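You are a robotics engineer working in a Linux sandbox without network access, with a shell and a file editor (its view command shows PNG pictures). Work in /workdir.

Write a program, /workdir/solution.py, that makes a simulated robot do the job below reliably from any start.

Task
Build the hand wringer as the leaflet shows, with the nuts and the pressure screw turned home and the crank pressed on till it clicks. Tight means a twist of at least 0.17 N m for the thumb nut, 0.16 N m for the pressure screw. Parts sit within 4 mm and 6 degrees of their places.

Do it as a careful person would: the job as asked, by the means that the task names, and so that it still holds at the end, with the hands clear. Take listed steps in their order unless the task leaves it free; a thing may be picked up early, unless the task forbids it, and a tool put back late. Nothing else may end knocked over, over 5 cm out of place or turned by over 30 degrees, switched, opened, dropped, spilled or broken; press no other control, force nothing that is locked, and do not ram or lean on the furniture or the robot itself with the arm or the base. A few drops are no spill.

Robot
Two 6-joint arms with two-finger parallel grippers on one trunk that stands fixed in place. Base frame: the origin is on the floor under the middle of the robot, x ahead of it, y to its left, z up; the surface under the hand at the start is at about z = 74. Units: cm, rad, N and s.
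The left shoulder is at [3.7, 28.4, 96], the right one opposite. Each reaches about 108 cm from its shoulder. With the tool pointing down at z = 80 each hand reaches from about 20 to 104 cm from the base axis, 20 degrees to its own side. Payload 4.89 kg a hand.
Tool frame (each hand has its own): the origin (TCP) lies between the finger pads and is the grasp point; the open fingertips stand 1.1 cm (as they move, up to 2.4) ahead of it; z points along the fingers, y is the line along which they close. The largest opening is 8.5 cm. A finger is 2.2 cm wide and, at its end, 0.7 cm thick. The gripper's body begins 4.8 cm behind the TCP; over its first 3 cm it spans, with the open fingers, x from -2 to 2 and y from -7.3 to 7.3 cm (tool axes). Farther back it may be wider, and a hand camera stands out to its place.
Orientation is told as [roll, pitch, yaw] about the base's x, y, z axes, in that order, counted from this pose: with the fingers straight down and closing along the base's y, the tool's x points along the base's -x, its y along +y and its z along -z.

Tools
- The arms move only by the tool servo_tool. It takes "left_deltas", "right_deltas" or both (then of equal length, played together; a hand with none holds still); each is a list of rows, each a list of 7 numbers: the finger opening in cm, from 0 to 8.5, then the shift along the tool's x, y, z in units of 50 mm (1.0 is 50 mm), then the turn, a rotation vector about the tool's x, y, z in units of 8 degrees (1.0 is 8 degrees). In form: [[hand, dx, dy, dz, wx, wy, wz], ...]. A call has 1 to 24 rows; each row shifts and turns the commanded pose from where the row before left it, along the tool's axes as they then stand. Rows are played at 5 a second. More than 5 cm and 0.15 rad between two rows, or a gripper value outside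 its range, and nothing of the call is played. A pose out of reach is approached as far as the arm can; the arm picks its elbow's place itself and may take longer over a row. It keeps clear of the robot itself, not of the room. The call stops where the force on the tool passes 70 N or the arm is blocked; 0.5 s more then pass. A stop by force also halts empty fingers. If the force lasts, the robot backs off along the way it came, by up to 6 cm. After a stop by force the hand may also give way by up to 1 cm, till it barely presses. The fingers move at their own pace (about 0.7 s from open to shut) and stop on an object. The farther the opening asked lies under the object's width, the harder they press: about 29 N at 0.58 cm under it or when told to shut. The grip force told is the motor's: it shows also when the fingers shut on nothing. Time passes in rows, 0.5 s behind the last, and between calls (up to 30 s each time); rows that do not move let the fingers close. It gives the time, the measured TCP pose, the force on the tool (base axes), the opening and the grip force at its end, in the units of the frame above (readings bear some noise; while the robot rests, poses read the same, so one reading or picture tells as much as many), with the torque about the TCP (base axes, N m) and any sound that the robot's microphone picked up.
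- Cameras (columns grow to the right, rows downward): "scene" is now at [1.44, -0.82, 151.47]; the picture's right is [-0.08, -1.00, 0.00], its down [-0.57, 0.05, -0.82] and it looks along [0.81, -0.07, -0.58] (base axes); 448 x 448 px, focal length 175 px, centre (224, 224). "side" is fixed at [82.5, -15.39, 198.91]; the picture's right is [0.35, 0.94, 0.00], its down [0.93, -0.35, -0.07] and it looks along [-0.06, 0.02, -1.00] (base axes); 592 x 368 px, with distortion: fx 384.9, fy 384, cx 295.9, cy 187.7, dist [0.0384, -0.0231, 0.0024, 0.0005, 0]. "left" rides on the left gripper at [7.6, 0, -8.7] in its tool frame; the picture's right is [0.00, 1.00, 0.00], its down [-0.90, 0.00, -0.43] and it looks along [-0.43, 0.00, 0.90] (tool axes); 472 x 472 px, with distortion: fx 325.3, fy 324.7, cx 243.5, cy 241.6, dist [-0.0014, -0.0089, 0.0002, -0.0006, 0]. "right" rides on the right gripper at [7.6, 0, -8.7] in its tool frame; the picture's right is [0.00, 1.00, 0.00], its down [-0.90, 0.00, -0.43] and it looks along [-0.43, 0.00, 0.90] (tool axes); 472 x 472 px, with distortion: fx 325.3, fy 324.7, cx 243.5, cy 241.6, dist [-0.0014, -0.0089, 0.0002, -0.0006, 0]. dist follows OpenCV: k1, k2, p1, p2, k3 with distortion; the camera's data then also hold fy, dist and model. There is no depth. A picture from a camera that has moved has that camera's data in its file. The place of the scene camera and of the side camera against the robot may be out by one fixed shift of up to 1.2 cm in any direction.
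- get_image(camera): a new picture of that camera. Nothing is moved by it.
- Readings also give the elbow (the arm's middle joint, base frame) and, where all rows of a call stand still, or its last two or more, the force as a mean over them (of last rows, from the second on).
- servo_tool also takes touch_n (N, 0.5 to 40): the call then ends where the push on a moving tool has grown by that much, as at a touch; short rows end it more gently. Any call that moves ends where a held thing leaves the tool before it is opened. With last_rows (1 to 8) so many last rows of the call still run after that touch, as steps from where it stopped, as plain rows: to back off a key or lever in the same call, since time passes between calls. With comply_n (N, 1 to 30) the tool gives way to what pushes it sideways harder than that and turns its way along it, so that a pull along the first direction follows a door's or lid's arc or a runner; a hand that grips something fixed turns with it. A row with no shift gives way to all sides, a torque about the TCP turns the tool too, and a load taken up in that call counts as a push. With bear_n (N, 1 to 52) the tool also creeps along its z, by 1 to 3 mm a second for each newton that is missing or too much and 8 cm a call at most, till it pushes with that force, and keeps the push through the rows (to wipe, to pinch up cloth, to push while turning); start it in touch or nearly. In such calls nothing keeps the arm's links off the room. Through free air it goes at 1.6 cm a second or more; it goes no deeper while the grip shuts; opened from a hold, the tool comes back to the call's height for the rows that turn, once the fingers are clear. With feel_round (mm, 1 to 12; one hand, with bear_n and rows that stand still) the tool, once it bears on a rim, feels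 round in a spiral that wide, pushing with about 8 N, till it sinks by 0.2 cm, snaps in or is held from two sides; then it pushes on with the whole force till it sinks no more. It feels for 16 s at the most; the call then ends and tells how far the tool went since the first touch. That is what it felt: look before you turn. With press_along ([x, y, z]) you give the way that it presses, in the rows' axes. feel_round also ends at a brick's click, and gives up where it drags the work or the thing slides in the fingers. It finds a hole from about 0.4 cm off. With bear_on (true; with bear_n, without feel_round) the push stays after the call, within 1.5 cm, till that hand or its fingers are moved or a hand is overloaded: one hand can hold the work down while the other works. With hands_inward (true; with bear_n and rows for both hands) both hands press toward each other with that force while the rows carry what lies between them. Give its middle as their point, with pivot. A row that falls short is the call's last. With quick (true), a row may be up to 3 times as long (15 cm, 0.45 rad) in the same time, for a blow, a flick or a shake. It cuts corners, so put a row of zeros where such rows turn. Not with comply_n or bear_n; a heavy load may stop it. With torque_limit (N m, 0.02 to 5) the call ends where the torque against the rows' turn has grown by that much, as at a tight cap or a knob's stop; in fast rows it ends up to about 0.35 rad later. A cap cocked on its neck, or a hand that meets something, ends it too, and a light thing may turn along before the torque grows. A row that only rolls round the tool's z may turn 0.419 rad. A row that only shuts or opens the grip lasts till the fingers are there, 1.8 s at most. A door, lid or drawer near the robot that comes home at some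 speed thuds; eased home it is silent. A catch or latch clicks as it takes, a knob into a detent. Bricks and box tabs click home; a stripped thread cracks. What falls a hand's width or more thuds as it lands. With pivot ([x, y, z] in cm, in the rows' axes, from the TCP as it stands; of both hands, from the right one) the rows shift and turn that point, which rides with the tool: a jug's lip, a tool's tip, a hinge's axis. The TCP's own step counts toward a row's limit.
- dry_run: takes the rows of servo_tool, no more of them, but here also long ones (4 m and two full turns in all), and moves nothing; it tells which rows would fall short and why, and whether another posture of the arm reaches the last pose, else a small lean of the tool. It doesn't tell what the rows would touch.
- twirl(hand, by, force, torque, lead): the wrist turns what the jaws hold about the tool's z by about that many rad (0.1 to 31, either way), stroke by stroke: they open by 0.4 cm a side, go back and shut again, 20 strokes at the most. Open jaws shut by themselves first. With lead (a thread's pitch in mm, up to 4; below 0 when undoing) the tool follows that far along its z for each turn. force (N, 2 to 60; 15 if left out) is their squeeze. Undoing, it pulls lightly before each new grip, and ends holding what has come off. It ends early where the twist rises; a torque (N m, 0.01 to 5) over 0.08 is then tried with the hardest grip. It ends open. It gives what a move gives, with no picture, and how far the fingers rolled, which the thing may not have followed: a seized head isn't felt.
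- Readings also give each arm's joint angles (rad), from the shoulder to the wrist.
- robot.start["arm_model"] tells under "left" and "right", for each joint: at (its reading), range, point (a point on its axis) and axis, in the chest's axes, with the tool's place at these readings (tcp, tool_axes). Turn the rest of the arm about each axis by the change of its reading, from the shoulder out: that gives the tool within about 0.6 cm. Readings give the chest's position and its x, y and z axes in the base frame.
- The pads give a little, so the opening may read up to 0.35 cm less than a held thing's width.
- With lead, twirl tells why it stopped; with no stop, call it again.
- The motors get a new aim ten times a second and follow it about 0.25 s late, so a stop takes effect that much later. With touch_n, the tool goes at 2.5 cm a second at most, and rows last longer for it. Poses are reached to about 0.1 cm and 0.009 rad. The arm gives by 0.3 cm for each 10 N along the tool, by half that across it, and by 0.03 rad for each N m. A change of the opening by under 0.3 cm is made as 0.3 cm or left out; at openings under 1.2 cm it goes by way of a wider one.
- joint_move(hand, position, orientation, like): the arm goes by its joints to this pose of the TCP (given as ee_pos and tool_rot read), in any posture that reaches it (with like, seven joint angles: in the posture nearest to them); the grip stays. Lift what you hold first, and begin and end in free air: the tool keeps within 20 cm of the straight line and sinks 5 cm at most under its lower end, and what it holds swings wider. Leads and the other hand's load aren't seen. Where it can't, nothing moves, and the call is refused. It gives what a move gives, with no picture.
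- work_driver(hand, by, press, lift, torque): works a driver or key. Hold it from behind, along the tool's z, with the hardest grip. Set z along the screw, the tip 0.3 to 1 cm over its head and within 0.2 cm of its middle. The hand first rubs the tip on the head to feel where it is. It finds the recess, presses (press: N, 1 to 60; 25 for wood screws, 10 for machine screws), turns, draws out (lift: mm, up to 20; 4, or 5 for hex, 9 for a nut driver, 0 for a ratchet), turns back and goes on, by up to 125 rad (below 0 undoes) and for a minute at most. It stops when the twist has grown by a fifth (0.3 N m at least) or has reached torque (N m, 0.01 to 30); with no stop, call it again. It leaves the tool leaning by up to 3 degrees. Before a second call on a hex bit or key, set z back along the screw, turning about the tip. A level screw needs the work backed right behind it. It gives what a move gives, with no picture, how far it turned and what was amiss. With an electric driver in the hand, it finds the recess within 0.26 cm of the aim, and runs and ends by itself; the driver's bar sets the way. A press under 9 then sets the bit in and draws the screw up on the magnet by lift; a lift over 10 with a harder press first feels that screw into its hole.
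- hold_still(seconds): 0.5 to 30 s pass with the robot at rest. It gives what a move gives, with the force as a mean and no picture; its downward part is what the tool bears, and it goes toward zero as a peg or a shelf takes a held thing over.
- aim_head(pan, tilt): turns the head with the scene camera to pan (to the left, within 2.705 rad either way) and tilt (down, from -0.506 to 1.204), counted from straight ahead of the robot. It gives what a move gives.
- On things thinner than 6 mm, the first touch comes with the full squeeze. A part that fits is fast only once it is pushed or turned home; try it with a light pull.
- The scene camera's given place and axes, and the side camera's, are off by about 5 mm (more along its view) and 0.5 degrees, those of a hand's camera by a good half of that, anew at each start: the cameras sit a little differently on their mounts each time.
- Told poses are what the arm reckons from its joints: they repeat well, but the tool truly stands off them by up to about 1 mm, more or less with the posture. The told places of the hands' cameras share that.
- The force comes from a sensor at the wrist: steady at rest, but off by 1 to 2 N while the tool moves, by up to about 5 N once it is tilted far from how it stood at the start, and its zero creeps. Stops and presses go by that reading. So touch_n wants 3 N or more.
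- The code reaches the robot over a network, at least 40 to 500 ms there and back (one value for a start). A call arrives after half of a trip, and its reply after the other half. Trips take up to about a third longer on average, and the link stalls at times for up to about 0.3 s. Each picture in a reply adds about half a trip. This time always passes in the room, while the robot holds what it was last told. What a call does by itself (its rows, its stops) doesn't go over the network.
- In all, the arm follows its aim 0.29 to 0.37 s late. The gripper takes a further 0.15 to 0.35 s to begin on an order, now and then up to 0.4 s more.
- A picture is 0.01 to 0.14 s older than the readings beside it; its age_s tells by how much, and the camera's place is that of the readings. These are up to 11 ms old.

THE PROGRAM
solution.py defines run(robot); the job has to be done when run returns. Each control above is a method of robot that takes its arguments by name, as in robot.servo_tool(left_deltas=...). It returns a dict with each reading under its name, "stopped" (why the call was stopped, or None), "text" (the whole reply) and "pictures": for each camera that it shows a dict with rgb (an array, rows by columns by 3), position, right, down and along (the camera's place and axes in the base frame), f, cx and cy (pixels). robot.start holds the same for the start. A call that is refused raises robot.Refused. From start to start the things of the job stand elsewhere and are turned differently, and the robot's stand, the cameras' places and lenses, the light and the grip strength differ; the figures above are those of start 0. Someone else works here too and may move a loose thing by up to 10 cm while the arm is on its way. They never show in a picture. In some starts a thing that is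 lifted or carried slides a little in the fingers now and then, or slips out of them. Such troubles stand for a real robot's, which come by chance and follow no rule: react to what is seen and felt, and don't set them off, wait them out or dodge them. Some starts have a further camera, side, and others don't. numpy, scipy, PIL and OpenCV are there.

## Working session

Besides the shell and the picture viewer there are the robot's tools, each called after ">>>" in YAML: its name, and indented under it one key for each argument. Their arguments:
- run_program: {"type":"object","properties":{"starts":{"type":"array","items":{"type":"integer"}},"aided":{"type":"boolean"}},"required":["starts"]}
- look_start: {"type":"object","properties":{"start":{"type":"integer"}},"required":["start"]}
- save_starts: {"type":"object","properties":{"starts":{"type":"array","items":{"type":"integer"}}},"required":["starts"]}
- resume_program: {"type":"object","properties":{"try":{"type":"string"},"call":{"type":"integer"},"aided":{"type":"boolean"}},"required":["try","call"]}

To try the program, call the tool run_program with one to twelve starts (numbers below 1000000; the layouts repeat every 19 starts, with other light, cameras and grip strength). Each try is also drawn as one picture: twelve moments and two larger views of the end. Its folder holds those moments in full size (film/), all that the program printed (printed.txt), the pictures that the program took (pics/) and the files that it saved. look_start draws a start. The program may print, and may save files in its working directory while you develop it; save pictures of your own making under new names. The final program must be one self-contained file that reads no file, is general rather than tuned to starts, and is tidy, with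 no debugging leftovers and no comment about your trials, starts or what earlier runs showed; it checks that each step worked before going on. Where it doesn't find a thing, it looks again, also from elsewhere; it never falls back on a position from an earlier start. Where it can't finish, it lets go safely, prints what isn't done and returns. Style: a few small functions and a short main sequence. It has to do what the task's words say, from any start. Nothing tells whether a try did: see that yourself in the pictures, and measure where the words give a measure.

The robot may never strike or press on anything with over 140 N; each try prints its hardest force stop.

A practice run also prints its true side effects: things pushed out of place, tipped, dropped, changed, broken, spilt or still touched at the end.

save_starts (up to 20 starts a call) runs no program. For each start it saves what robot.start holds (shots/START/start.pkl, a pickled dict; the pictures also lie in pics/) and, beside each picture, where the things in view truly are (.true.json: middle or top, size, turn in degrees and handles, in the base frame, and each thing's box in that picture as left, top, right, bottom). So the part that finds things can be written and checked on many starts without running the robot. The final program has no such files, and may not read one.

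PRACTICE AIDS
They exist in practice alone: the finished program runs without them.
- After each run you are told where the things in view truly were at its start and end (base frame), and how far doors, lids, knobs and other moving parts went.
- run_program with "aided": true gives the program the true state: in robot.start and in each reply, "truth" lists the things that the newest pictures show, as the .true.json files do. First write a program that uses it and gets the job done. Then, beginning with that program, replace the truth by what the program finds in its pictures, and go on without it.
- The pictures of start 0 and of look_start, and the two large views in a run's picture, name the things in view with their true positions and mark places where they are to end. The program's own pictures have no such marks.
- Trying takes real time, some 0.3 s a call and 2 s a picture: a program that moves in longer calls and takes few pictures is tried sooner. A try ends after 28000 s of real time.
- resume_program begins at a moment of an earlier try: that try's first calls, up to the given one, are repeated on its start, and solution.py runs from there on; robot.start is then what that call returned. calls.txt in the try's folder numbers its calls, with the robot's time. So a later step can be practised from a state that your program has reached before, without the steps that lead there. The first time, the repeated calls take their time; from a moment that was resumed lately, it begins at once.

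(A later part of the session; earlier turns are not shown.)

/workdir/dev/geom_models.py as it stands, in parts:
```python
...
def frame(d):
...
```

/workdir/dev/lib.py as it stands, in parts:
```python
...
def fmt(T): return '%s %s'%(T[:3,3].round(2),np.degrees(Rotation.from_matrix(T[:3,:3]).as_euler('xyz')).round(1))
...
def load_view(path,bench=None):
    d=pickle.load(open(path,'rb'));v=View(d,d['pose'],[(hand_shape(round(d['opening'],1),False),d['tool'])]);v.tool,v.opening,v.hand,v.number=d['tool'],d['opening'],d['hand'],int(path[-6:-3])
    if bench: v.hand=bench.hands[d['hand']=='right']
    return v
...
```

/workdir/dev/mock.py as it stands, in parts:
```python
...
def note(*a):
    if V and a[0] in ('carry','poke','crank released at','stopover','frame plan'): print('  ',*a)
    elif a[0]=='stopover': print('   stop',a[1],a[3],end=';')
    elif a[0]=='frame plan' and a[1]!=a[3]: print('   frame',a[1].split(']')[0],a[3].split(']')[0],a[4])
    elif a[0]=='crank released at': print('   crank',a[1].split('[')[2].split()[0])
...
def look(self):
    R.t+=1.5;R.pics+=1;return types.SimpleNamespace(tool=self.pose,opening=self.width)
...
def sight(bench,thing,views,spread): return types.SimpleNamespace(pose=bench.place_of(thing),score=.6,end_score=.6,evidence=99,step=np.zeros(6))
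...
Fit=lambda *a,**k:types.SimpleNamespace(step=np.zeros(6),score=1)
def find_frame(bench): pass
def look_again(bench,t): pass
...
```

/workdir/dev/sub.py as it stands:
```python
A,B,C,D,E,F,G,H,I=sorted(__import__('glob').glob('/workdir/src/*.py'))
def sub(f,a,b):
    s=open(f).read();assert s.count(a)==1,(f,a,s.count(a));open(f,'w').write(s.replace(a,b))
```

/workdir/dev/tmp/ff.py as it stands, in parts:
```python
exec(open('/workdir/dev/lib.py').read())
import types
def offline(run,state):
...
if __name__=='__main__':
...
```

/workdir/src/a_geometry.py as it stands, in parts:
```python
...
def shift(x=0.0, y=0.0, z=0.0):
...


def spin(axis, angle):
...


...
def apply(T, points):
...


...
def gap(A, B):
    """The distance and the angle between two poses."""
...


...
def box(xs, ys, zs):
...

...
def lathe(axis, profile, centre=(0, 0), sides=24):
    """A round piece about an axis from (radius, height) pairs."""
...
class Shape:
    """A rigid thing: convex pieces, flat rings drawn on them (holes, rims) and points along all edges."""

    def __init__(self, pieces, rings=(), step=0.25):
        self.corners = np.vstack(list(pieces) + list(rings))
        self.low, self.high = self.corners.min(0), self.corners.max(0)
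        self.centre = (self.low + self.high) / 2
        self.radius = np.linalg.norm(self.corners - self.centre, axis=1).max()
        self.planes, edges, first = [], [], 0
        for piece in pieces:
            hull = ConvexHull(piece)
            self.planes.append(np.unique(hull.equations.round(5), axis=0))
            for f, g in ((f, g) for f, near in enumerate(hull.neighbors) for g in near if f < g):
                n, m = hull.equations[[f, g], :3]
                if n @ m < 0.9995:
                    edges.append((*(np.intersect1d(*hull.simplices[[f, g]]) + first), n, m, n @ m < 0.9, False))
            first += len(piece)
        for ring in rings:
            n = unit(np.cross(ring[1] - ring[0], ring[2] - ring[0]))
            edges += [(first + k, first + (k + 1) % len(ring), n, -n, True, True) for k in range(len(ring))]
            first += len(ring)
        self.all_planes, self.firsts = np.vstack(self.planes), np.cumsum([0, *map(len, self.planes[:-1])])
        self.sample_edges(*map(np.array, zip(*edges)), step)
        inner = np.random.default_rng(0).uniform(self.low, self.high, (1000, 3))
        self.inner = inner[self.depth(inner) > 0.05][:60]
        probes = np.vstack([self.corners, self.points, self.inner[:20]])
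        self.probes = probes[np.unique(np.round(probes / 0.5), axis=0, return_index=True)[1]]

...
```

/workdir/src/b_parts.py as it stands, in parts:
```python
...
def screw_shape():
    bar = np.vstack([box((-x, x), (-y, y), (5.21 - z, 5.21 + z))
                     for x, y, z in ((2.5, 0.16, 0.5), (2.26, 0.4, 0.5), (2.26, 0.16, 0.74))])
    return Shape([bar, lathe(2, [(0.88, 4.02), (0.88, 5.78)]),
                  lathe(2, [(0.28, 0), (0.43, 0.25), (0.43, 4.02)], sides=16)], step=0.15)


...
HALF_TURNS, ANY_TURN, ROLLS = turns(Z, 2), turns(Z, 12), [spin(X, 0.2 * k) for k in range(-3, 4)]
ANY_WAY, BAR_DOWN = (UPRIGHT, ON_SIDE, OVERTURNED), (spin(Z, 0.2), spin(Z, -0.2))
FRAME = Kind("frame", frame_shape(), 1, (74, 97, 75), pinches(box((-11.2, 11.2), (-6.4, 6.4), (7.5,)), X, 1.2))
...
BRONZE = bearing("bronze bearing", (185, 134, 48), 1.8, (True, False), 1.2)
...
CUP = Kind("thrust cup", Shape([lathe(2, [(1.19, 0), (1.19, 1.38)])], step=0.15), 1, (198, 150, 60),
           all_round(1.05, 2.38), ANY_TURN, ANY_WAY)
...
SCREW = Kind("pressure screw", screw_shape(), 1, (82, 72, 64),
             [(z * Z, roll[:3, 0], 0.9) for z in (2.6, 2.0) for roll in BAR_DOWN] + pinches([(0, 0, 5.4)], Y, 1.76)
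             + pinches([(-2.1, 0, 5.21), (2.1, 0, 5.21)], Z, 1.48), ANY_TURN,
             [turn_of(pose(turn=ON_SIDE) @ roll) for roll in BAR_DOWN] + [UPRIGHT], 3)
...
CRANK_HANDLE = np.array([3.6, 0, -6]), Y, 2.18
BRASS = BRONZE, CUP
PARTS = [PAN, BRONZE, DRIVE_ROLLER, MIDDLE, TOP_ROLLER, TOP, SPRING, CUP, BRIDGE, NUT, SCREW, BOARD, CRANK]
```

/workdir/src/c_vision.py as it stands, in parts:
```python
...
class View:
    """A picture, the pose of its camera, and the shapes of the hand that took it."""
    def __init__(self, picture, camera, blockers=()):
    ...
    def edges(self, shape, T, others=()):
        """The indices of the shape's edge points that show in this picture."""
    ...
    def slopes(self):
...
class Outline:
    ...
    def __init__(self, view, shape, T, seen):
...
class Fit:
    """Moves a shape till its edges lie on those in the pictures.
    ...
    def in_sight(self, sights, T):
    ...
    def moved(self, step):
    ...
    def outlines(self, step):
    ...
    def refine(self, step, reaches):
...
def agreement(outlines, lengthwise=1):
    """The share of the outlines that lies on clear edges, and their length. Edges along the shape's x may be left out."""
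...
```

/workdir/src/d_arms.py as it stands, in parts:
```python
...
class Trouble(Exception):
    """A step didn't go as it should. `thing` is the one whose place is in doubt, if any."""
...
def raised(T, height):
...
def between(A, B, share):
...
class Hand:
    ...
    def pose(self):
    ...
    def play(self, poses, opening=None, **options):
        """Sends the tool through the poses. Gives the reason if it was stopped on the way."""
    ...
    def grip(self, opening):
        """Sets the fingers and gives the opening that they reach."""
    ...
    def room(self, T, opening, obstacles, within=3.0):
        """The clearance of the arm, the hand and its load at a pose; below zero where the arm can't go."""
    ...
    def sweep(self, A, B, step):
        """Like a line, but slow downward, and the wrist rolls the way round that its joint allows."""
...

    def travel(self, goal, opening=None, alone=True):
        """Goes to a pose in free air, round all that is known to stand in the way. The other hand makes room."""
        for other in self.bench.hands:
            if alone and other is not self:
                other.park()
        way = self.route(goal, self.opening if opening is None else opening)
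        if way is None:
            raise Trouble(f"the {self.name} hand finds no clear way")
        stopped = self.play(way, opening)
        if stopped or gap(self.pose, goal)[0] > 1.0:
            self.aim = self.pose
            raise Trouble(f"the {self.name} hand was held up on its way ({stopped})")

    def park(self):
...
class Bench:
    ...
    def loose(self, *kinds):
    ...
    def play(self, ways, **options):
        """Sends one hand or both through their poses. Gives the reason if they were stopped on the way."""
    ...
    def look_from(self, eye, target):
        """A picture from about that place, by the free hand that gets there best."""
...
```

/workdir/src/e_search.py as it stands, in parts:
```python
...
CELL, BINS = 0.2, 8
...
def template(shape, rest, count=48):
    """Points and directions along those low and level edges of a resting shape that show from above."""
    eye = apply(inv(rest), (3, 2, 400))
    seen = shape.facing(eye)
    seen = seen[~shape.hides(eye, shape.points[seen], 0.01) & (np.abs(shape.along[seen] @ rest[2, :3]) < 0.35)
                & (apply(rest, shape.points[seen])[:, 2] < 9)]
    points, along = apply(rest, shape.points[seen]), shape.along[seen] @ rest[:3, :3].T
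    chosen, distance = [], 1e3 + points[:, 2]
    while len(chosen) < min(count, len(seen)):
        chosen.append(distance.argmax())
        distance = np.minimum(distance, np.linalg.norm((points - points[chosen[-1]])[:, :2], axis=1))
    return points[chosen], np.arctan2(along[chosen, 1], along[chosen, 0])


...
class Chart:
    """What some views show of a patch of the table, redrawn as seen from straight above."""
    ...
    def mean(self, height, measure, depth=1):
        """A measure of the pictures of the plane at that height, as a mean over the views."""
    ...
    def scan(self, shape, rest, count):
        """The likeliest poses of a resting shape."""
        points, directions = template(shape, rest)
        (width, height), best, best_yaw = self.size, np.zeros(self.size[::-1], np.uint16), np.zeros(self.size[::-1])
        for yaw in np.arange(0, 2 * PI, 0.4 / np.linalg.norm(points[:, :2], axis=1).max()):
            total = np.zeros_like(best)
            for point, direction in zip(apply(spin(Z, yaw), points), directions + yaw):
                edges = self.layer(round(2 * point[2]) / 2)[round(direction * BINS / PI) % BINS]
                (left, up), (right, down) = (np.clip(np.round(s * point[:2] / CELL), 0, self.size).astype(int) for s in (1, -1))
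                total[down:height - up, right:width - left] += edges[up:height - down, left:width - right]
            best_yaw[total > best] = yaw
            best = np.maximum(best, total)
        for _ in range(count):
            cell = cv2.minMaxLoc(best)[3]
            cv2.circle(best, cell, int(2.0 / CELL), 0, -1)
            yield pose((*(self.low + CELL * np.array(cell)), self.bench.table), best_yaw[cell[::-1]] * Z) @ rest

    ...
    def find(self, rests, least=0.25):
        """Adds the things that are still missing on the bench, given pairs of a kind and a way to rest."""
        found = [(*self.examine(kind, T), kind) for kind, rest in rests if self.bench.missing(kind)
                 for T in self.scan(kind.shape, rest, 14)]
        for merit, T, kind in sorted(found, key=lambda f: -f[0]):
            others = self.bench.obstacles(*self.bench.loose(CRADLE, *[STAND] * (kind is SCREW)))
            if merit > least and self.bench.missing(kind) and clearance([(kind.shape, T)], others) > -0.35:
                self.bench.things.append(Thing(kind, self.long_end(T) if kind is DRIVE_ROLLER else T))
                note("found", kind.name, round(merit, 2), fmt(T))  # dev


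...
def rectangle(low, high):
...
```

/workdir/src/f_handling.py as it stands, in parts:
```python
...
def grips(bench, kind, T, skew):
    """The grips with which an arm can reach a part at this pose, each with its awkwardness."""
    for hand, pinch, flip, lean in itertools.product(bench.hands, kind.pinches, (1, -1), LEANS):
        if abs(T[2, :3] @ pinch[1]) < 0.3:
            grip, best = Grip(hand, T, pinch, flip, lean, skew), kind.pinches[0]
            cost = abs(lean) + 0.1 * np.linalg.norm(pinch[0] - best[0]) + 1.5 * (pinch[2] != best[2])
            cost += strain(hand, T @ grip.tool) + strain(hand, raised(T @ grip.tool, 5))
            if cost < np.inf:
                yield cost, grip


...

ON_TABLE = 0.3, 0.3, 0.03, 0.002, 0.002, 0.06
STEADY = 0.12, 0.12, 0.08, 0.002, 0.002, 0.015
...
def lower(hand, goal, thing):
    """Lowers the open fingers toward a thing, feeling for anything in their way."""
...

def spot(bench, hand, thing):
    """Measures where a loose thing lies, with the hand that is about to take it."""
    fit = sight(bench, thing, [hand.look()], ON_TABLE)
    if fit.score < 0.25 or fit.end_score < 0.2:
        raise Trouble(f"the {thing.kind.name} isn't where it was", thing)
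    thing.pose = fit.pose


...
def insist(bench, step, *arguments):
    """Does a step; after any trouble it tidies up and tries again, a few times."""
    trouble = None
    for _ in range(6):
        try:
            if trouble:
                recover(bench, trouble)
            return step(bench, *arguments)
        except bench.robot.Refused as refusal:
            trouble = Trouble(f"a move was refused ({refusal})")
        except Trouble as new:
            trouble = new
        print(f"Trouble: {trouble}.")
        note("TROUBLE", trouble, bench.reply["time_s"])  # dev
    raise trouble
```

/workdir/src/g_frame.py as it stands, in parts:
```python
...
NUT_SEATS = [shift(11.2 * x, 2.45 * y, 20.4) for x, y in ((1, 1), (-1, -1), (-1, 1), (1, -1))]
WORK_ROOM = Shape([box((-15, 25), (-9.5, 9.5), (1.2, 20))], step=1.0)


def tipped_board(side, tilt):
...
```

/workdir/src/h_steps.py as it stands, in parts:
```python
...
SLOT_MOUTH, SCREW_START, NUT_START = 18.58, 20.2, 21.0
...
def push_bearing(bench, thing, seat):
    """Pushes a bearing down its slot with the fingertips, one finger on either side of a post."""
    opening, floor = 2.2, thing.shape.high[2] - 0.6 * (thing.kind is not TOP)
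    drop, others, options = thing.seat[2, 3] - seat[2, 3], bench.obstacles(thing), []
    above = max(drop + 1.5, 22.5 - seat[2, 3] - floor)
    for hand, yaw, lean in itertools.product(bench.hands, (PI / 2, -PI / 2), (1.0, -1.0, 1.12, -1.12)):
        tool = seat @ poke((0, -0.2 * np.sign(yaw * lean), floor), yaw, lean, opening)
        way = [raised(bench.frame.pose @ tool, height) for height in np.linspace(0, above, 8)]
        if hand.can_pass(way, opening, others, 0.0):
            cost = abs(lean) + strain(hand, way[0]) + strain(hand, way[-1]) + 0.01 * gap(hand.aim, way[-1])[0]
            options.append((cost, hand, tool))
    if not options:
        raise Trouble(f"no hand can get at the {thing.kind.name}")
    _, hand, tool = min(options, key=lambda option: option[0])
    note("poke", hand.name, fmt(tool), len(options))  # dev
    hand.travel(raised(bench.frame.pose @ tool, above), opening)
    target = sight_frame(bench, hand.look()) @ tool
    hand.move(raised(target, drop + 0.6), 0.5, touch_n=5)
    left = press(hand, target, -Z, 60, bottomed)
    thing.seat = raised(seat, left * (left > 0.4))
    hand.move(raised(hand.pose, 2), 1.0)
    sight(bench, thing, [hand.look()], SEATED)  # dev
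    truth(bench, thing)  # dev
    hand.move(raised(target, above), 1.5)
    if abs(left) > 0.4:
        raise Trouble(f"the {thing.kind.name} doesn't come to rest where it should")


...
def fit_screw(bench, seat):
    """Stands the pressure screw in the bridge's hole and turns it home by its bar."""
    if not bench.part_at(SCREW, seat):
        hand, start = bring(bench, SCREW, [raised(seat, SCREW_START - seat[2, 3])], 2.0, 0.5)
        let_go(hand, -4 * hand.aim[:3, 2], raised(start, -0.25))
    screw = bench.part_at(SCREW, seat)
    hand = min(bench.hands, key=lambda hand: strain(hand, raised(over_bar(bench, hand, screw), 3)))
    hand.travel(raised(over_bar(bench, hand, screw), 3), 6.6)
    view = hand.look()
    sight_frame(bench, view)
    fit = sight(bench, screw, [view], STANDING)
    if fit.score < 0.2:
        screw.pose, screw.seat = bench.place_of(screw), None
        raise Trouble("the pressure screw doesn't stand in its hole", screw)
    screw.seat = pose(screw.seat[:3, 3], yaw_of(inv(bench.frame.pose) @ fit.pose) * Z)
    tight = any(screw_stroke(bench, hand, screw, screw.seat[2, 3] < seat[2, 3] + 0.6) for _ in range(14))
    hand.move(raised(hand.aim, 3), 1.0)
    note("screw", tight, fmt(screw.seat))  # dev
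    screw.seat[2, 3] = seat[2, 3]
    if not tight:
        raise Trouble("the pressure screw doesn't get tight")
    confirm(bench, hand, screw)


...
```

View /workdir/dev/tmp/m.png

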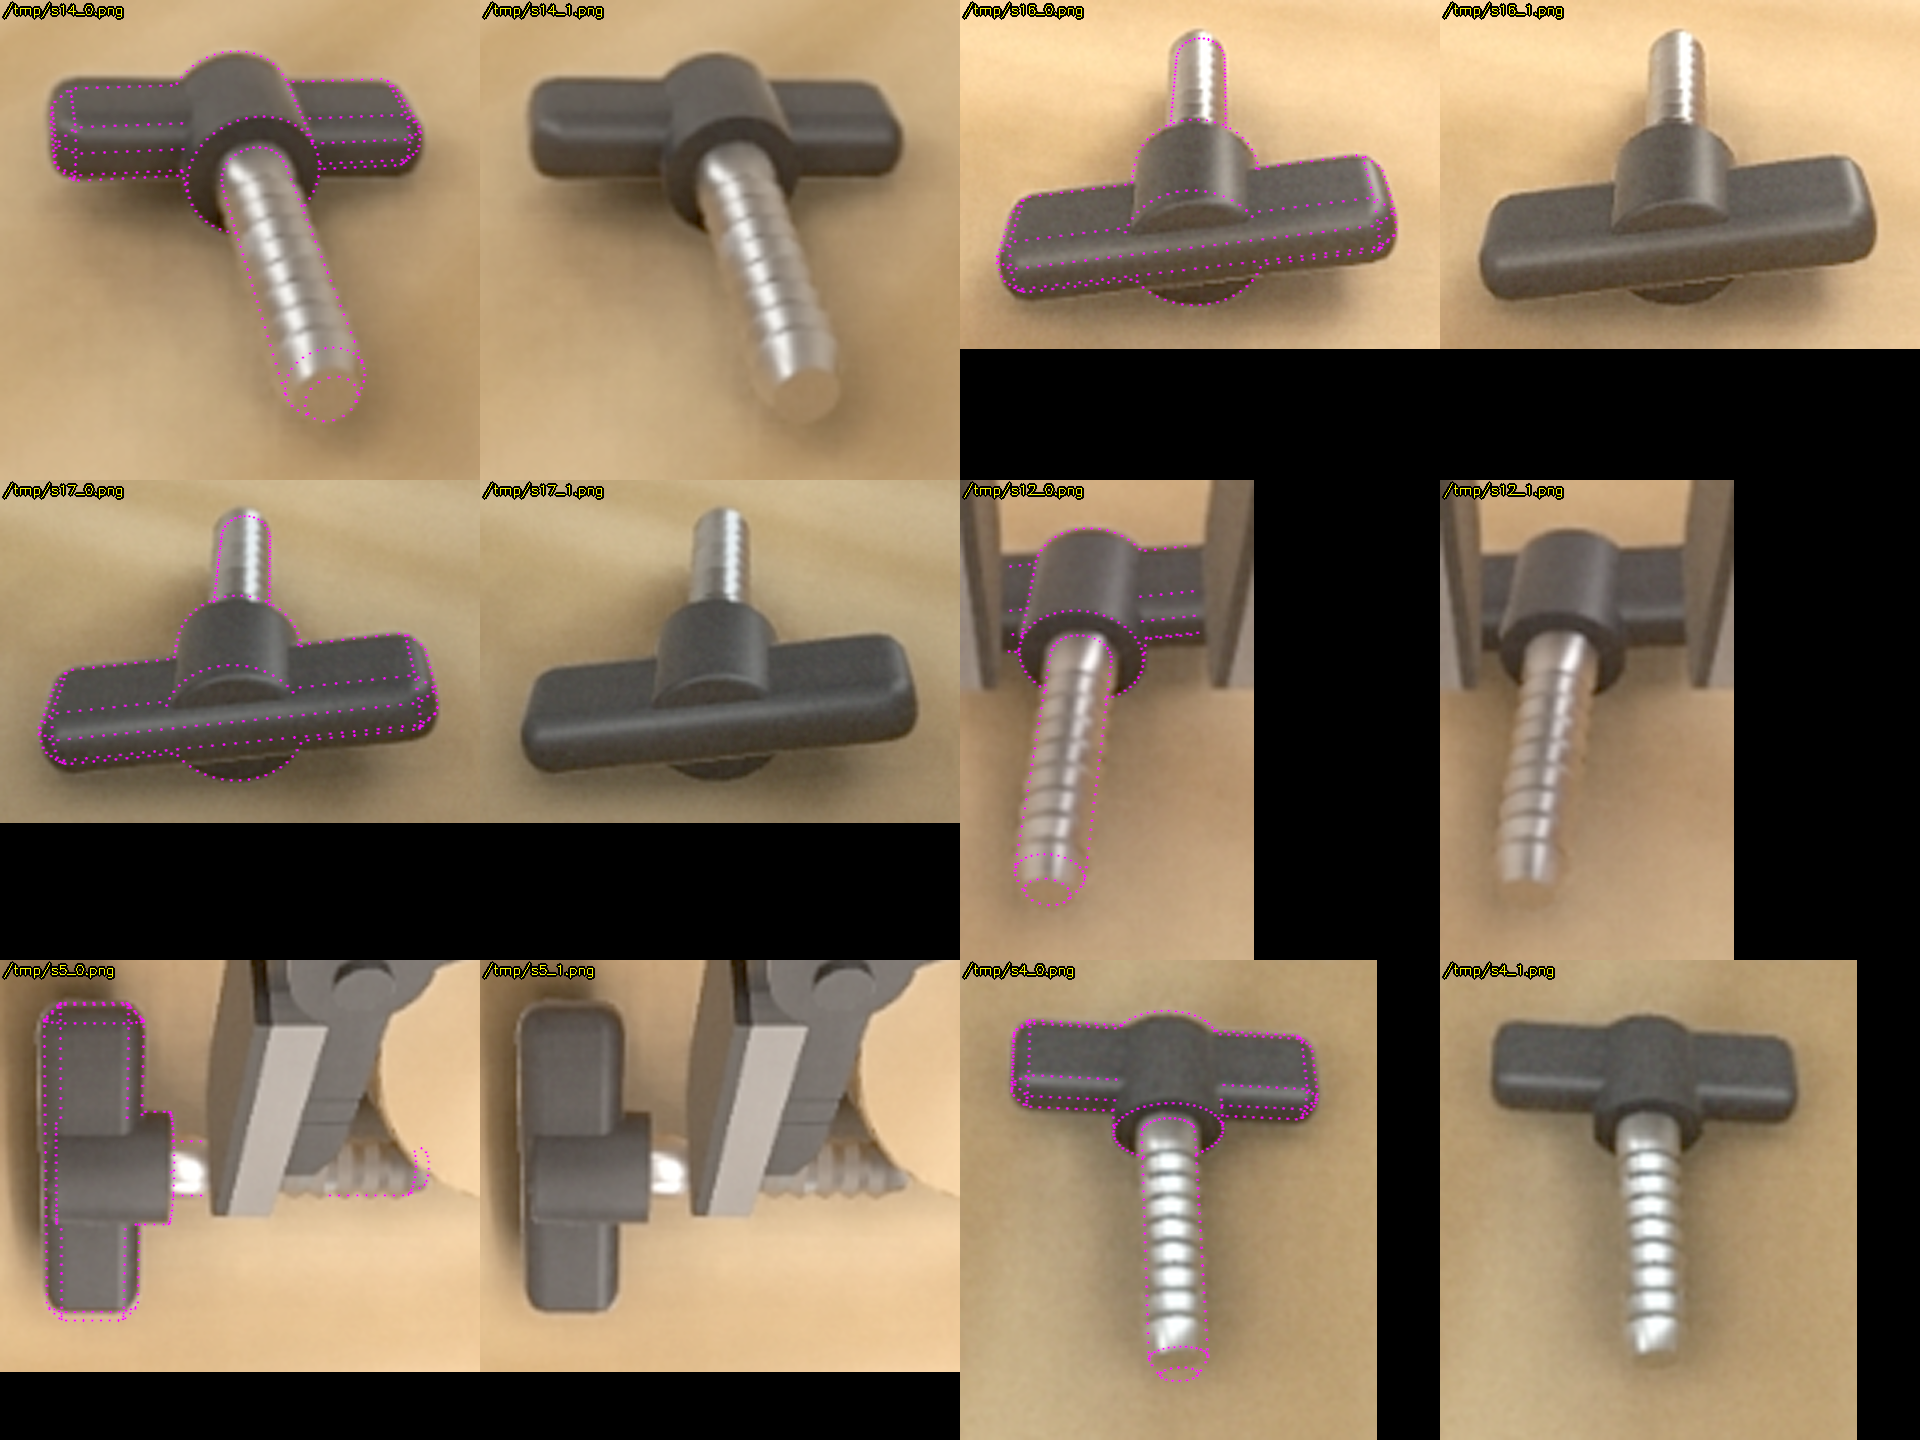

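```bash
cd /workdir && cat > dev/tmp/e1.py <<'E'
exec(open('/workdir/dev/sub.py').read())
sub(A,'def __init__(self, pieces, rings=(), step=0.25):','def __init__(self, pieces, rings=(), step=0.25, crease=0.9):')
sub(A,'n, m, n @ m < 0.9, False))','n, m, n @ m < crease, False))')
sub(A,'''    """A rigid thing: convex pieces, flat rings drawn on them (holes, rims) and points along all edges."""''','''    """A rigid thing: convex pieces, flat rings drawn on them (holes, rims) and points along all edges.

    An edge is sharp where the cosine between its faces is under `crease`; the others show only in outline.
    """''')
E
python3 dev/tmp/e1.py; cat > dev/tmp/scr3.py <<'E'
exec(open('/workdir/dev/tmp/ff.py').read().split("if __name__")[0])
def shp(L,T,z0,z1,c,R,h0,h1,r):
    zc,H=(z0+z1)/2,(z1-z0)/2
    bar = np.vstack([box((-x, x), (-y, y), (zc - z, zc + z)) for x, y, z in ((L, T-c, H-c), (L-c, T, H-c), (L-c, T-c, H))])
    return Shape([bar, lathe(2, [(R, h0), (R, h1)]), lathe(2, [(0.3, 0), (r, 0.3), (r, h0)], sides=16)], step=0.15,crease=.4)
p=np.array([2.5,.4,4.47,5.95,.2,.88,4.02,5.78,.43]);S=shp(*p)
data=[]
for s,vs in dict([(14,(124,129)),(16,(112,113)),(17,(112,113)),(3,(115,116)),(4,(119,120)),(5,(108,109)),(12,(141,142)),(13,(109,110)),(11,(111,112))]).items():
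    run='029_start%d'%s;b=offline(run,3)
    for n in vs:
        v=load_view('/workdir/runs/%s/views/%03d.pk'%(run,n),b);P=b.loose(SCREW)[0].pose
        f=max((Fit([(v,S)],P@r,shift(*P[:3,3]),(.4,.4,.03,.04,.04,.1)) for r in BAR_DOWN),key=lambda f:f.score)
        data.append([v,f.pose]);print(s,n,round(f.score,2),fmt(f.pose))
View.slopes=functools.lru_cache(None)(View.slopes.__wrapped__)
def sc(S,keep=False):
    out=[]
    for d in data:
        v,P=d;f=Fit([],P,shift(*P[:3,3]),(.1,.1,.03,.02,.02,.02));f.sights=f.in_sight([(v,S)],P);st=f.refine(np.zeros(6),(2,1.5,1.5));out.append(agreement(f.outlines(st))[0])
        if keep: d[1]=f.moved(st)
    return np.mean(out)
best=sc(S);print(best)
for d in .06,.03,.03:
    for k in range(9):
        for sg in 1,-1:
            while True:
                q=p.copy();q[k]+=sg*d;r=sc(shp(*q))
                if r>best+.0005: best,p=r,q
                else: break
    best=sc(shp(*p),True);print(p.round(2),round(best,3))
print([fmt(d[1]).split('[')[2] for d in data])
E
time python3 dev/tmp/scr3.py
```

```text
14 124 0.4 [107.21 -40.73  74.89] [ 90.2  -8.6 139.2]
14 129 0.4 [107.25 -40.73  74.89] [ 90.4  -7.9 139.2]
16 112 0.44 [ 85.83 -59.06  74.88] [  90.1  -12.6 -158.5]
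16 113 0.44 [ 85.89 -58.84  74.88] [  87.9   -8.  -155.7]
17 112 0.4 [100.62 -24.87  74.9 ] [  89.7   -8.8 -146.6]
17 113 0.42 [100.69 -24.65  74.91] [  88.4   -9.  -143.6]
3 115 0.54 [ 57.33 -65.85  74.9 ] [ 87.7  11.6 146.7]
3 116 0.44 [ 57.35 -65.85  74.9 ] [ 88.6  10.7 146.8]
4 119 0.43 [ 97.39 -36.03  74.88] [ 87.2 -11.2 105.7]
4 120 0.39 [ 97.59 -35.75  74.88] [ 91.1 -12.  102.6]
5 108 0.65 [ 86.11 -24.89  74.92] [ 90.7 -10.5  86.4]
5 109 0.54 [ 86.09 -24.87  74.92] [90.8 -9.1 86. ]
12 141 0.49 [ 97.28 -43.52  74.87] [88.4  9.3 22.6]
12 142 0.4 [ 97.32 -43.69  74.87] [91.6 12.3 23.6]
13 109 0.57 [ 94.41 -58.76  74.86] [ 88.6  11.1 -14.2]
13 110 0.46 [ 94.37 -58.79  74.86] [ 89.4  10.3 -13.2]
11 111 0.58 [ 93.16 -19.35  74.88] [ 91.1 -10.1  82.5]
11 112 0.5 [ 93.19 -19.33  74.88] [91.3 -8.6 82.7]
0.47460877506258353
[2.5  0.46 4.47 5.95 0.2  0.88 4.02 5.78 0.49] 0.534
[2.53 0.46 4.47 5.98 0.23 0.88 4.02 5.78 0.46] 0.551
[2.53 0.46 4.47 5.98 0.23 0.88 4.02 5.78 0.46] 0.56
[' 90.8  -8.2 139.1]', ' 90.6  -8.4 139.1]', '  89.8   -9.7 -157.9]', '  89.6   -8.3 -156.9]', '  89.4   -8.2 -145.3]', '  89.7   -8.3 -144.9]', ' 88.5  11.4 146.8]', ' 89.8   9.9 147. ]', ' 88.6 -10.8 105. ]', ' 91.1 -10.6 102.8]', '92.  -9.9 86.6]', '91.5 -7.4 86.7]', '90.3  9.2 22.7]', '91.4 10.7 23.7]', ' 89.5  10.5 -13.9]', ' 90.5   9.5 -13.3]', '92.4 -9.2 82.6]', '91.8 -7.9 83. ]']
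real	0m9.463s
user	0m11.253s
sys	0m0.220s
```

```bash
cd /workdir && for f in runs/026_start{1,2} runs/029_start{3,4,5,11,12,13}; do echo == $f; grep "^carry pressure" $f/log.txt | tail -1; grep -B4 -A2 "^brought pressure" $f/log.txt | grep -v "^sight wr" | cut -c1-175; done 2>&1 | head -80
```

```text
== runs/026_start1
carry pressure screw right 0.6 [0. 0. 3.] [67.04  1.48 98.27] [-180.    55.5 -148.4]
sight frame [-0.05   0.014  0.013  0.     0.    -0.001] 0.67 84 [68.55  2.46 74.14] [ -0.1  -0.  -88.5]
  1723.8 r 2 rows  at [66.9   1.44 99.95] err [-0.04 -0.02  0.02] F [-2.1  0.9 -1.7] T [-0.01 -0.28 -0.2 ] open 1.00/0.00 grip 32  
  1725.7 r 5 rows {'touch_n': 4} at [66.94  1.46 98.52] err [ 0.   -0.   -0.01] F [-1.9  1.  -1.7] T [ 0.   -0.26 -0.18] open 1.00/0.00 grip 32  
  1728.2 r 8 rows {'touch_n': 4} at [66.97  1.45 97.64] err [ 0.03 -0.01  0.01] F [-1.8  1.  -1.5] T [-0.03 -0.23 -0.2 ] open 1.00/0.00 grip 32  
brought pressure screw 0 -0.29
  1730.0 r 3 rows  at [67.    1.51 97.63] err [0.06 0.05 0.  ] F [-2.   1.1 -1.4] T [-0.02 -0.29 -0.22] open 1.84/1.80 grip 0  
  1732.4 r 3 rows {'touch_n': 10} at [64.27 -0.17 99.95] err [ 0.08  0.04 -0.06] F [-1.6  1.3 -1.8] T [ 0.01 -0.28 -0.24] open 1.84/1.80 grip 0  
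== runs/026_start2
carry pressure screw right 0.6 [0. 0. 3.] [ 68.86 -18.83  98.19] [-180.    55.5 -178.4]
sight frame [-0.05   0.035  0.009 -0.    -0.    -0.   ] 0.57 40 [ 70.66 -18.75  74.06] [ -0.1  -0.  -88.4]
  1679.0 r 2 rows  at [ 68.93 -18.7   99.81] err [ 0.01  0.07 -0.03] F [-0.4  2.1 -1.8] T [-0.21 -0.16 -0.19] open 0.97/0.00 grip 38  
  1680.7 r 5 rows {'touch_n': 4} at [ 68.97 -18.73  98.44] err [ 0.05  0.04 -0.  ] F [0.9 1.2 0.1] T [-0.27 -0.08 -0.22] open 0.97/0.00 grip 38  
  1682.2 r 8 rows {'touch_n': 4} at [ 69.01 -18.8   98.23] err [0. 0. 0.] F [ 0.   1.4 -2.1] T [-0.31 -0.15 -0.29] open 0.97/0.00 grip 38 stopped in row 4 (right hand): the fo
brought pressure screw 0 0.39
  1683.9 r 3 rows  at [ 68.92 -18.65  98.25] err [-0.09  0.15  0.02] F [ 0.   1.7 -0.7] T [-0.19 -0.04 -0.16] open 1.77/1.77 grip 0  
  1686.2 r 3 rows {'touch_n': 10} at [ 65.83 -18.83 100.78] err [-0.07  0.07  0.04] F [ 0.2  1.8 -1.6] T [-0.21 -0.14 -0.19] open 1.77/1.77 grip 0  
== runs/029_start3
carry pressure screw right 0.6 [0.  0.  2.6] [ 72.   -18.38  97.82] [-179.9   55.5 -174. ]
sight frame [-0.051  0.004 -0.    -0.    -0.     0.001] 0.58 40 [ 73.75 -18.23  74.08] [ -0.1  -0.1 -84.1] ends 0.59 40
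  2066.6 r 2 rows  at [ 71.98 -18.34  99.85] err [0.05 0.05 0.08] F [-7.1 -2.9 -0.6] T [ 0.24 -0.65  0.25] open 0.99/0.00 grip 36  
  2068.7 r 5 rows {'touch_n': 4} at [ 71.97 -18.35  98.38] err [0.04 0.04 0.01] F [-7.3 -3.  -0.3] T [ 0.21 -0.67  0.22] open 0.99/0.00 grip 36  
  2070.8 r 8 rows {'touch_n': 4} at [ 71.96 -18.45  98.13] err [0. 0. 0.] F [-7.1 -3.5 -1. ] T [ 0.2  -0.69  0.21] open 0.99/0.00 grip 36 stopped in row 6 (right hand): the fo
brought pressure screw 0 0.36
  2073.0 r 3 rows  at [ 71.97 -18.44  98.  ] err [ 0.01  0.01 -0.13] F [-8.8 -5.  -3. ] T [ 0.28 -0.59  0.18] open 1.88/1.79 grip 1  
  2075.7 r 3 rows {'touch_n': 10} at [ 68.7  -18.73 100.4 ] err [-0.    0.06 -0.02] F [-6.8 -2.9 -0.4] T [ 0.25 -0.66  0.23] open 1.83/1.79 grip 0  
== runs/029_start4
carry pressure screw right 0.6 [0.  0.  2.6] [ 73.56 -19.75  97.77] [-179.9   55.5  172.8]
sight frame [-0.028 -0.003  0.006  0.    -0.    -0.   ] 0.57 52 [ 75.34 -20.01  74.04] [ -0.1  -0.1 -97.3] ends 0.58 52
  1837.0 r 2 rows  at [ 73.63 -19.77  99.68] err [ 0.05  0.02 -0.01] F [ 0.7  2.5 -1.8] T [-0.23 -0.06 -0.24] open 1.01/0.00 grip 35  
  1838.8 r 5 rows {'touch_n': 4} at [ 73.62 -19.76  98.26] err [ 0.04  0.03 -0.03] F [ 0.4  2.7 -1.8] T [-0.22 -0.07 -0.27] open 1.01/0.00 grip 35  
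  1841.4 r 8 rows {'touch_n': 4} at [ 73.52 -19.69  97.45] err [0. 0. 0.] F [ 0.   2.7 -1.3] T [-0.21 -0.07 -0.25] open 1.01/0.00 grip 35 stopped in row 8 (right hand): the fo
brought pressure screw 0 -0.24
  1843.2 r 3 rows  at [ 73.6  -19.8   97.45] err [ 0.08 -0.11  0.  ] F [ 0.4  2.8 -1. ] T [-0.24 -0.09 -0.29] open 1.84/1.81 grip 0  
  1845.5 r 3 rows {'touch_n': 10} at [ 70.37 -19.4   99.71] err [ 0.11 -0.12 -0.02] F [ 0.6  2.8 -1.4] T [-0.21 -0.07 -0.27] open 1.84/1.81 grip 0  
== runs/029_start5
carry pressure screw right 0.4 [0.  0.  2.6] [65.77 -9.36 97.5 ] [ 179.9   66.9 -151.3]
sight frame [-0.1   -0.089 -0.107 -0.    -0.001  0.   ] 0.58 75 [67.29 -8.53 73.95] [ -0.1  -0.  -91.1] ends 0.6 72
  1792.4 r 2 rows  at [65.67 -9.43 99.43] err [ 0.   -0.    0.01] F [ 0.2  2.4 -0.4] T [-0.17  0.04 -0.21] open 0.96/0.00 grip 42  
  1794.2 r 5 rows {'touch_n': 4} at [65.7  -9.39 98.03] err [0.03 0.04 0.01] F [1.1 2.9 1. ] T [-0.11  0.   -0.16] open 0.96/0.00 grip 41  
  1796.3 r 8 rows {'touch_n': 4} at [65.7  -9.4  97.33] err [0. 0. 0.] F [-0.7  3.4 -4.3] T [-0.15 -0.04 -0.17] open 0.96/0.00 grip 42 stopped in row 7 (right hand): the force
brought pressure screw 0 -0.09
  1798.1 r 3 rows  at [65.7  -9.43 97.48] err [ 0.   -0.03  0.15] F [ 0.2  2.  -0.6] T [-0.11 -0.05 -0.17] open 1.77/1.76 grip 0  
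  1800.5 r 3 rows {'touch_n': 10} at [ 62.5  -11.25  99.03] err [ 0.02 -0.06  0.14] F [ 0.7  2.2 -0.7] T [-0.1  -0.03 -0.18] open 1.77/1.76 grip 0  
== runs/029_start11
carry pressure screw left 0.4 [0.  0.  2.6] [ 69.6  -11.69  97.51] [-179.8   67.   150.8]
sight frame [ 0.028 -0.034 -0.072  0.001 -0.    -0.   ] 0.64 69 [ 71.28 -12.68  73.99] [ -0.    0.  -89.3] ends 0.64 67
  1908.0 l 2 rows  at [ 69.69 -11.74  99.36] err [ 0.09 -0.01 -0.01] F [-0.2  0.  -1.1] T [-0.03 -0.08  0.03] open 1.01/0.00 grip 33  
  1909.9 l 5 rows {'touch_n': 4} at [ 69.67 -11.69  98.  ] err [0.07 0.04 0.03] F [-1.1  1.9  1. ] T [-0.02 -0.05  0.01] open 1.01/0.00 grip 33  
  1911.7 l 8 rows {'touch_n': 4} at [ 69.6  -11.65  97.73] err [0. 0. 0.] F [ 0.3  2.8 -2.2] T [ 0.03 -0.08  0.06] open 1.01/0.00 grip 32 stopped in row 5 (left hand): the for
brought pressure screw 0 0.36
  1913.6 l 3 rows  at [ 69.69 -11.75  97.86] err [ 0.09 -0.1   0.13] F [-0.1  0.4 -1.3] T [-0.07 -0.11  0.  ] open 1.84/1.81 grip 0  
  1916.1 l 3 rows {'touch_n': 10} at [66.51 -9.93 99.42] err [ 0.1  -0.09  0.11] F [ 0.   0.3 -1. ] T [-0.05 -0.12 -0.03] open 1.84/1.81 grip 0  
== runs/029_start12
carry pressure screw right 0.6 [0.  0.  2.6] [ 74.4  -23.34  97.67] [-179.9   55.5  178.3]
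sight frame [-0.048 -0.011 -0.008 -0.    -0.     0.   ] 0.65 35 [ 76.17 -23.44  73.93] [ -0.1  -0.1 -91.8] ends 0.65 35
  2100.0 r 2 rows  at [ 74.32 -23.3   99.59] err [-0.03  0.07 -0.02] F [ 1.6 -2.  -1.7] T [0.15 0.04 0.27] open 1.01/0.00 grip 38  
  2101.9 r 5 rows {'touch_n': 4} at [ 74.31 -23.31  98.16] err [-0.04  0.06 -0.05] F [ 1.4 -1.8 -2.2] T [ 0.14 -0.05  0.26] open 1.01/0.00 grip 38  
  2104.4 r 8 rows {'touch_n': 4} at [ 74.26 -23.22  97.44] err [0. 0. 0.] F [ 0.9 -2.  -2.1] T [ 0.15 -0.11  0.36] open 1.01/0.00 grip 38 stopped in row 8 (right hand): the fo
brought pressure screw 0 -0.17
  2106.3 r 3 rows  at [ 74.34 -23.32  97.42] err [ 0.08 -0.1  -0.02] F [ 1.2 -2.3 -1.6] T [ 0.16 -0.04  0.31] open 1.85/1.81 grip 0  
  2109.0 r 3 rows {'touch_n': 10} at [ 71.05 -23.18  99.7 ] err [ 0.09 -0.06  0.  ] F [ 1.  -2.6 -1.4] T [ 0.21 -0.05  0.33] open 1.85/1.81 grip 0  
== runs/029_start13
carry pressure screw right 0.4 [0.  0.  2.6] [ 72.87 -19.25  97.45] [ 179.9   67.  -178.4]
sight frame [-0.065 -0.061  0.    -0.001 -0.    -0.001] 0.71 49 [ 74.73 -19.23  74.01] [ -0.    0.  -88.3] ends 0.71 49
  1940.6 r 2 rows  at [ 72.79 -19.36  99.4 ] err [ 0.02 -0.06  0.02] F [-0.9 -1.1 -3. ] T [ 0.12 -0.37  0.15] open 0.99/0.00 grip 36  
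  1942.7 r 5 rows {'touch_n': 4} at [ 72.86 -19.33  98.03] err [ 0.09 -0.03  0.05] F [ 0.5  1.  -0.8] T [ 0.14 -0.41  0.11] open 0.99/0.00 grip 36  
  1944.5 r 8 rows {'touch_n': 4} at [ 72.87 -19.25  97.69] err [0. 0. 0.] F [ 1.3  3.  -4.3] T [ 0.18 -0.44  0.14] open 0.99/0.00 grip 35 stopped in row 4 (right hand): the fo
brought pressure screw 0 0.31
  1947.0 r 3 rows  at [ 72.88 -19.24  97.66] err [ 0.01  0.01 -0.03] F [-1.1  0.2 -3.3] T [ 0.09 -0.42  0.13] open 1.86/1.79 grip 1  
  1949.7 r 3 rows {'touch_n': 10} at [ 69.1  -19.46  99.46] err [-0.08 -0.08  0.24] F [-0.7 -0.4 -3.2] T [ 0.09 -0.44  0.05] open 1.82/1.79 grip 0  
```

```bash
cd /workdir && cat > dev/tmp/e1.py <<'E'
exec(open('/workdir/dev/sub.py').read())
sub(B,'''    bar = np.vstack([box((-x, x), (-y, y), (5.21 - z, 5.21 + z))
                     for x, y, z in ((2.5, 0.16, 0.5), (2.26, 0.4, 0.5), (2.26, 0.16, 0.74))])
    return Shape([bar, lathe(2, [(0.88, 4.02), (0.88, 5.78)]),
                  lathe(2, [(0.28, 0), (0.43, 0.25), (0.43, 4.02)], sides=16)], step=0.15)''','''    bar = np.vstack([box((-x, x), (-y, y), (5.22 - z, 5.22 + z))
                     for x, y, z in ((2.53, 0.23, 0.52), (2.3, 0.46, 0.52), (2.3, 0.23, 0.75))])
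    return Shape([bar, lathe(2, [(0.88, 4.02), (0.88, 5.78)]),
                  lathe(2, [(0.3, 0), (0.46, 0.3), (0.46, 4.02)], sides=16)], step=0.15, crease=0.4)''')
sub(B,'(spin(Z, 0.2), spin(Z, -0.2))','(spin(Z, 0.17), spin(Z, -0.17))')
sub(F,'''def spot(bench, hand, thing):
    """Measures where a loose thing lies, with the hand that is about to take it."""
    fit = sight(bench, thing, [hand.look()], ON_TABLE)
    if fit.score < 0.25 or fit.end_score < 0.2:''','''def spot(bench, hand, thing, spread):
    """Measures where a loose thing lies, with the hand that is about to take it."""
    fit = sight(bench, thing, [hand.look()], spread)
    if fit.score < 0.21 or fit.end_score < 0.17:''')
sub(F,'''    spot(bench, hand, thing)
    lower(hand, raised(thing.pose @ grip.tool, 3), thing)
    spot(bench, hand, thing)
''','''    spot(bench, hand, thing, ON_TABLE)
    lower(hand, raised(thing.pose @ grip.tool, 3), thing)
    spot(bench, hand, thing, ON_TABLE / 2)
''')
sub(F,'ON_TABLE = 0.3, 0.3, 0.03, 0.002, 0.002, 0.06','ON_TABLE = np.array([0.3, 0.3, 0.03, 0.002, 0.002, 0.06])')
sub(F,'cost = abs(lean) + 0.1 * np.linalg.norm(pinch[0] - best[0]) + 1.5 * (pinch[2] != best[2])','cost = abs(lean) + 3 * slant + 0.1 * np.linalg.norm(pinch[0] - best[0]) + 1.5 * (pinch[2] != best[2])')
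sub(F,'''        if abs(T[2, :3] @ pinch[1]) < 0.3:
''','''        slant = abs(T[2, :3] @ pinch[1])
        if slant < 0.6:
''')
sub(F,'for _ in range(6):\n        try:','for _ in range(8):\n        try:')
sub(H,'[raised(seat, SCREW_START - seat[2, 3])], 2.0, 0.5)','[raised(seat, SCREW_START - seat[2, 3])], 2.0, 0.15)')
sub(H,'opening, floor = 2.2,','opening, floor = 2.35,')
s=open(E).read();a=s.index('def find_frame(bench):')
open(E,'w').write(s[:a]+'''def measure_frame(bench, views, T):
    """How well the frame fits each of two views near this pose, and the pose midway between the two fits."""
    built = [(thing.shape, T @ thing.seat) for thing in bench.things if thing.seat is not None]
    a, b = (Fit([(view, FRAME.shape)], T, T, [0.5, 0.5, 0.03, 0.001, 0.001, 0.025], built, 5) for view in views)
    return (a.score + b.score) / 2 - max(0, gap(a.pose, b.pose)[0] - 0.5), between(a.pose, b.pose, 0.5)


def find_frame(bench):
    """Measures the frame's pose afresh from above, also if it has been moved."""
    last = bench.frame.pose
    views = [bench.look_from(apply(last, (x, 0, 44)) - 10 * X, apply(last, (x, 0, 0))) for x in (-9, 9)]
    score, T = measure_frame(bench, views, last)
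    if score < 0.35:
        chart = Chart(bench, views, [rectangle(last[:2, 3] - 28, last[:2, 3] + 28)])
        chart.hiding = []
        guesses = [min((P @ turn for turn in HALF_TURNS), key=lambda Q: gap(Q, last)[1])
                   for _, P in chart.scan(FRAME.shape, np.eye(4), 6)]
        score, T = max((measure_frame(bench, views, P) for P in [last, *guesses]), key=lambda found: found[0])
    note("frame", round(score, 2), fmt(T))  # dev
    if score < 0.2:
        raise Trouble("the frame can't be made out")
    bench.frame.pose = T
''')
sub(E,'''            cell = cv2.minMaxLoc(best)[3]
            cv2.circle(best, cell, int(2.0 / CELL), 0, -1)
            yield pose((*(self.low + CELL * np.array(cell)), self.bench.table), best_yaw[cell[::-1]] * Z) @ rest''','''            _, score, _, cell = cv2.minMaxLoc(best)
            cv2.circle(best, cell, int(2.0 / CELL), 0, -1)
            place = *(self.low + CELL * np.array(cell)), self.bench.table
            yield score / 255 / len(points), pose(place, best_yaw[cell[::-1]] * Z) @ rest''')
sub(E,'"""The likeliest poses of a resting shape."""','"""The likeliest poses of a resting shape, each with the share of its edges that show there."""')
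sub(E,'for T in self.scan(kind.shape, rest, 14)]','for _, T in self.scan(kind.shape, rest, 14)]')
sub(E,'rest[2, :3]) < 0.35)','rest[2, :3]) < 0.6)')
sub(D,'''    def travel(self, goal, opening=None, alone=True):
        """Goes to a pose in free air, round all that is known to stand in the way. The other hand makes room."""
        for other in self.bench.hands:
            if alone and other is not self:
                other.park()
''','''    def stay_low(self, goal):
        """Takes the load level toward a higher goal as far as the way is clear, so that it has not far to fall."""
        obstacles, ways = self.bench.obstacles(self.held) + [(WORK_ROOM, self.bench.frame.pose)], []
        for start in (raised(self.aim, lift) for lift in (0, 1.5, 3)):
            way = [start, *self.sweep(start, raised(goal, start[2, 3] - goal[2, 3]), 3.5)]
            ways.append(list(itertools.takewhile(lambda T: self.room(T, self.width, obstacles) > 2, way)))
        way = max(ways, key=len)
        if len(way) > 2 and self.play(way):
            raise Trouble(f"the {self.name} hand was held up on its way")

    def travel(self, goal, opening=None, alone=True):
        """Goes to a pose in free air, round all that is known to stand in the way. The other hand makes room."""
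        for other in self.bench.hands:
            if alone and other is not self:
                other.park()
        if self.held and goal[2, 3] > self.aim[2, 3] + 6:
            self.stay_low(goal)
''')
sub(G,'''WORK_ROOM = Shape([box((-15, 25), (-9.5, 9.5), (1.2, 20))], step=1.0)
''','')
sub(B,'''BRASS = BRONZE, CUP
''','''WORK_ROOM = Shape([box((-15, 25), (-9.5, 9.5), (1.2, 20))], step=1.0)
BRASS = BRONZE, CUP
''')
E
python3 dev/tmp/e1.py; cat dev/par.sh; time dev/par.sh dev/mock.py $(seq 0 18) 2>&1 | cut -c1-200
```

```text
#!/bin/bash
# par.sh script args... : run script once per arg, 2 at a time, outputs kept together
s=$1; shift
printf '%s\n' "$@" | OMP_NUM_THREADS=1 OPENBLAS_NUM_THREADS=1 xargs -P2 -I{} sh -c "python3 $s {} > /tmp/par_\$\$.txt 2>&1; cat /tmp/par_\$\$.txt; rm /tmp/par_\$\$.txt"
layout 1
   stop pressure screw (0, 0);   crank -80.2
   sim 1696 calls 357 pics 91 cpu 20
layout 0
   stop leaf spring (-0.4, 0);   frame [ 87.98 -12.01  74.09 [ 71.98 -12.01  74.09 ['thumb nut', 'thumb nut', 'pressure screw']
   stop thumb nut (0, 0);   stop thumb nut (0, 0);   stop pressure screw (-0.4, 0);   crank -80.2
   sim 1881 calls 424 pics 102 cpu 23
layout 3
   stop leaf spring (0, 0);   frame [ 82.98 -18.44  74.02 [ 72.98 -18.44  74.02 ['thumb nut', 'thumb nut']
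   stop thumb nut (0, 0);   stop thumb nut (0, 0);   stop pressure screw (0, 0);   crank -80.2
   sim 1813 calls 401 pics 102 cpu 22
layout 2
   stop pressure screw (0.4, -0.2);   crank -80.2
   sim 1690 calls 358 pics 91 cpu 29
layout 5
   stop pressure screw (0.2, 0);   crank -80.2
   sim 1661 calls 351 pics 91 cpu 20
layout 4
   stop leaf spring (0, 0);   frame [ 82.75 -18.12  73.95 [ 74.75 -18.12  73.95 ['thumb nut']
   stop thumb nut (0, 0);   stop thumb nut (0, 0);   stop pressure screw (-0.6, 0.6);   slow pressure screw 17
   crank -80.2
   sim 1815 calls 403 pics 102 cpu 36
layout 6
   frame [ 77.88 -23.98  74.1  [ 75.88 -25.98  74.1  []
   stop thumb nut (0, 0);   stop pressure screw (0, 0);   crank -80.2
   sim 1814 calls 397 pics 96 cpu 21
layout 7
   frame [74.53  2.17 73.92 [66.53  2.17 73.92 ['thumb nut']
   stop thumb nut (0, 0);   stop thumb nut (0.6, 0);   stop pressure screw (0.2, 0);   crank -80.2
   sim 1791 calls 391 pics 99 cpu 22
layout 8
   stop thumb nut (0, 0);   stop pressure screw (0, 0);   crank -80.2
   sim 1789 calls 386 pics 94 cpu 21
layout 9
   frame [68.97  1.54 74.   [66.97  1.54 74.   ['thumb nut']
   stop thumb nut (0, 0);   stop pressure screw (-0.8, 0);   crank -80.2
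   sim 1726 calls 372 pics 96 cpu 19
layout 10
   stop leaf spring (0, 0);   frame [88.63 -5.77 73.93 [ 72.63 -13.77  73.93 ['thumb nut', 'thumb nut', 'thumb nut', 'thumb nut']
   stop thumb nut (0, 0);   stop thumb nut (0, 0);   stop thumb nut (0, 0);   stop thumb nut (0, 0);   stop pressure screw (-0.2, 0);   crank -80.2
   sim 1899 calls 427 pics 108 cpu 23
layout 11
   stop bronze bearing (0.2, 0);   stop pressure screw (0.6, 0);   crank -80.2
   sim 1771 calls 381 pics 94 cpu 23
layout 12
   stop leaf spring (0, 0);   frame [ 83.5  -17.97  73.93 [ 75.5  -23.97  73.93 ['thumb nut', 'crank']
   stop thumb nut (0, 0);   stop crank (0.6, 0);   stop pressure screw (-0.6, 0);   crank -80.2
   sim 1812 calls 403 pics 102 cpu 19
layout 13
   frame [ 78.03 -17.63  73.96 [ 74.03 -19.63  73.96 ['thumb nut']
   stop thumb nut (0, 0);   stop pressure screw (-0.4, 0);   crank -80.2
   sim 1744 calls 375 pics 96 cpu 19
layout 14
   stop bronze bearing (-0.4, 0);   frame [87.08 -6.88 73.98 [ 71.08 -12.88  73.98 ['thumb nut', 'thumb nut', 'crank', 'thumb nut']
   stop thumb nut (0, 0);   stop thumb nut (0, 0);   stop crank (-0.2, 0);   stop thumb nut (0, 0);   stop thumb nut (-0.2, 0);   FAIL pressure screw no hand can get the pressure screw to a better pla
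   sim 1611 calls 322 pics 90 cpu 29
layout 15
   stop leaf spring (-0.2, 0);   frame [ 84.46 -14.7   74.03 [ 72.46 -12.7   74.03 ['thumb nut', 'thumb nut', 'thumb nut', 'thumb nut']
   stop thumb nut (0, 0);   stop thumb nut (0, 0);   stop thumb nut (0, 0);   stop thumb nut (0, 0);   stop pressure screw (0, 0);   stop feed board (0.6, 0.4);   crank -80.2
   sim 1916 calls 439 pics 111 cpu 25
layout 16
   frame [ 80.07 -13.7   74.01 [ 72.07 -13.7   74.01 ['thumb nut', 'thumb nut']
   stop thumb nut (0, 0);   stop thumb nut (0, 0);   stop pressure screw (-0.8, 0);   crank -80.2
   sim 1792 calls 395 pics 99 cpu 18
layout 17
   frame [81.38 -4.1  73.99 [ 71.38 -10.1   73.99 ['thumb nut', 'crank']
   stop thumb nut (0, 0);   stop crank (-0.2, 0);   stop pressure screw (1.0, 0);   crank -80.2
   sim 1834 calls 400 pics 99 cpu 21
layout 18
   frame [68.43  1.47 74.03 [66.43  1.47 74.03 ['thumb nut']
   stop thumb nut (0, 0);   crank -80.2
   sim 1741 calls 376 pics 93 cpu 18
real	3m49.488s
user	7m20.297s
sys	0m1.975s
```

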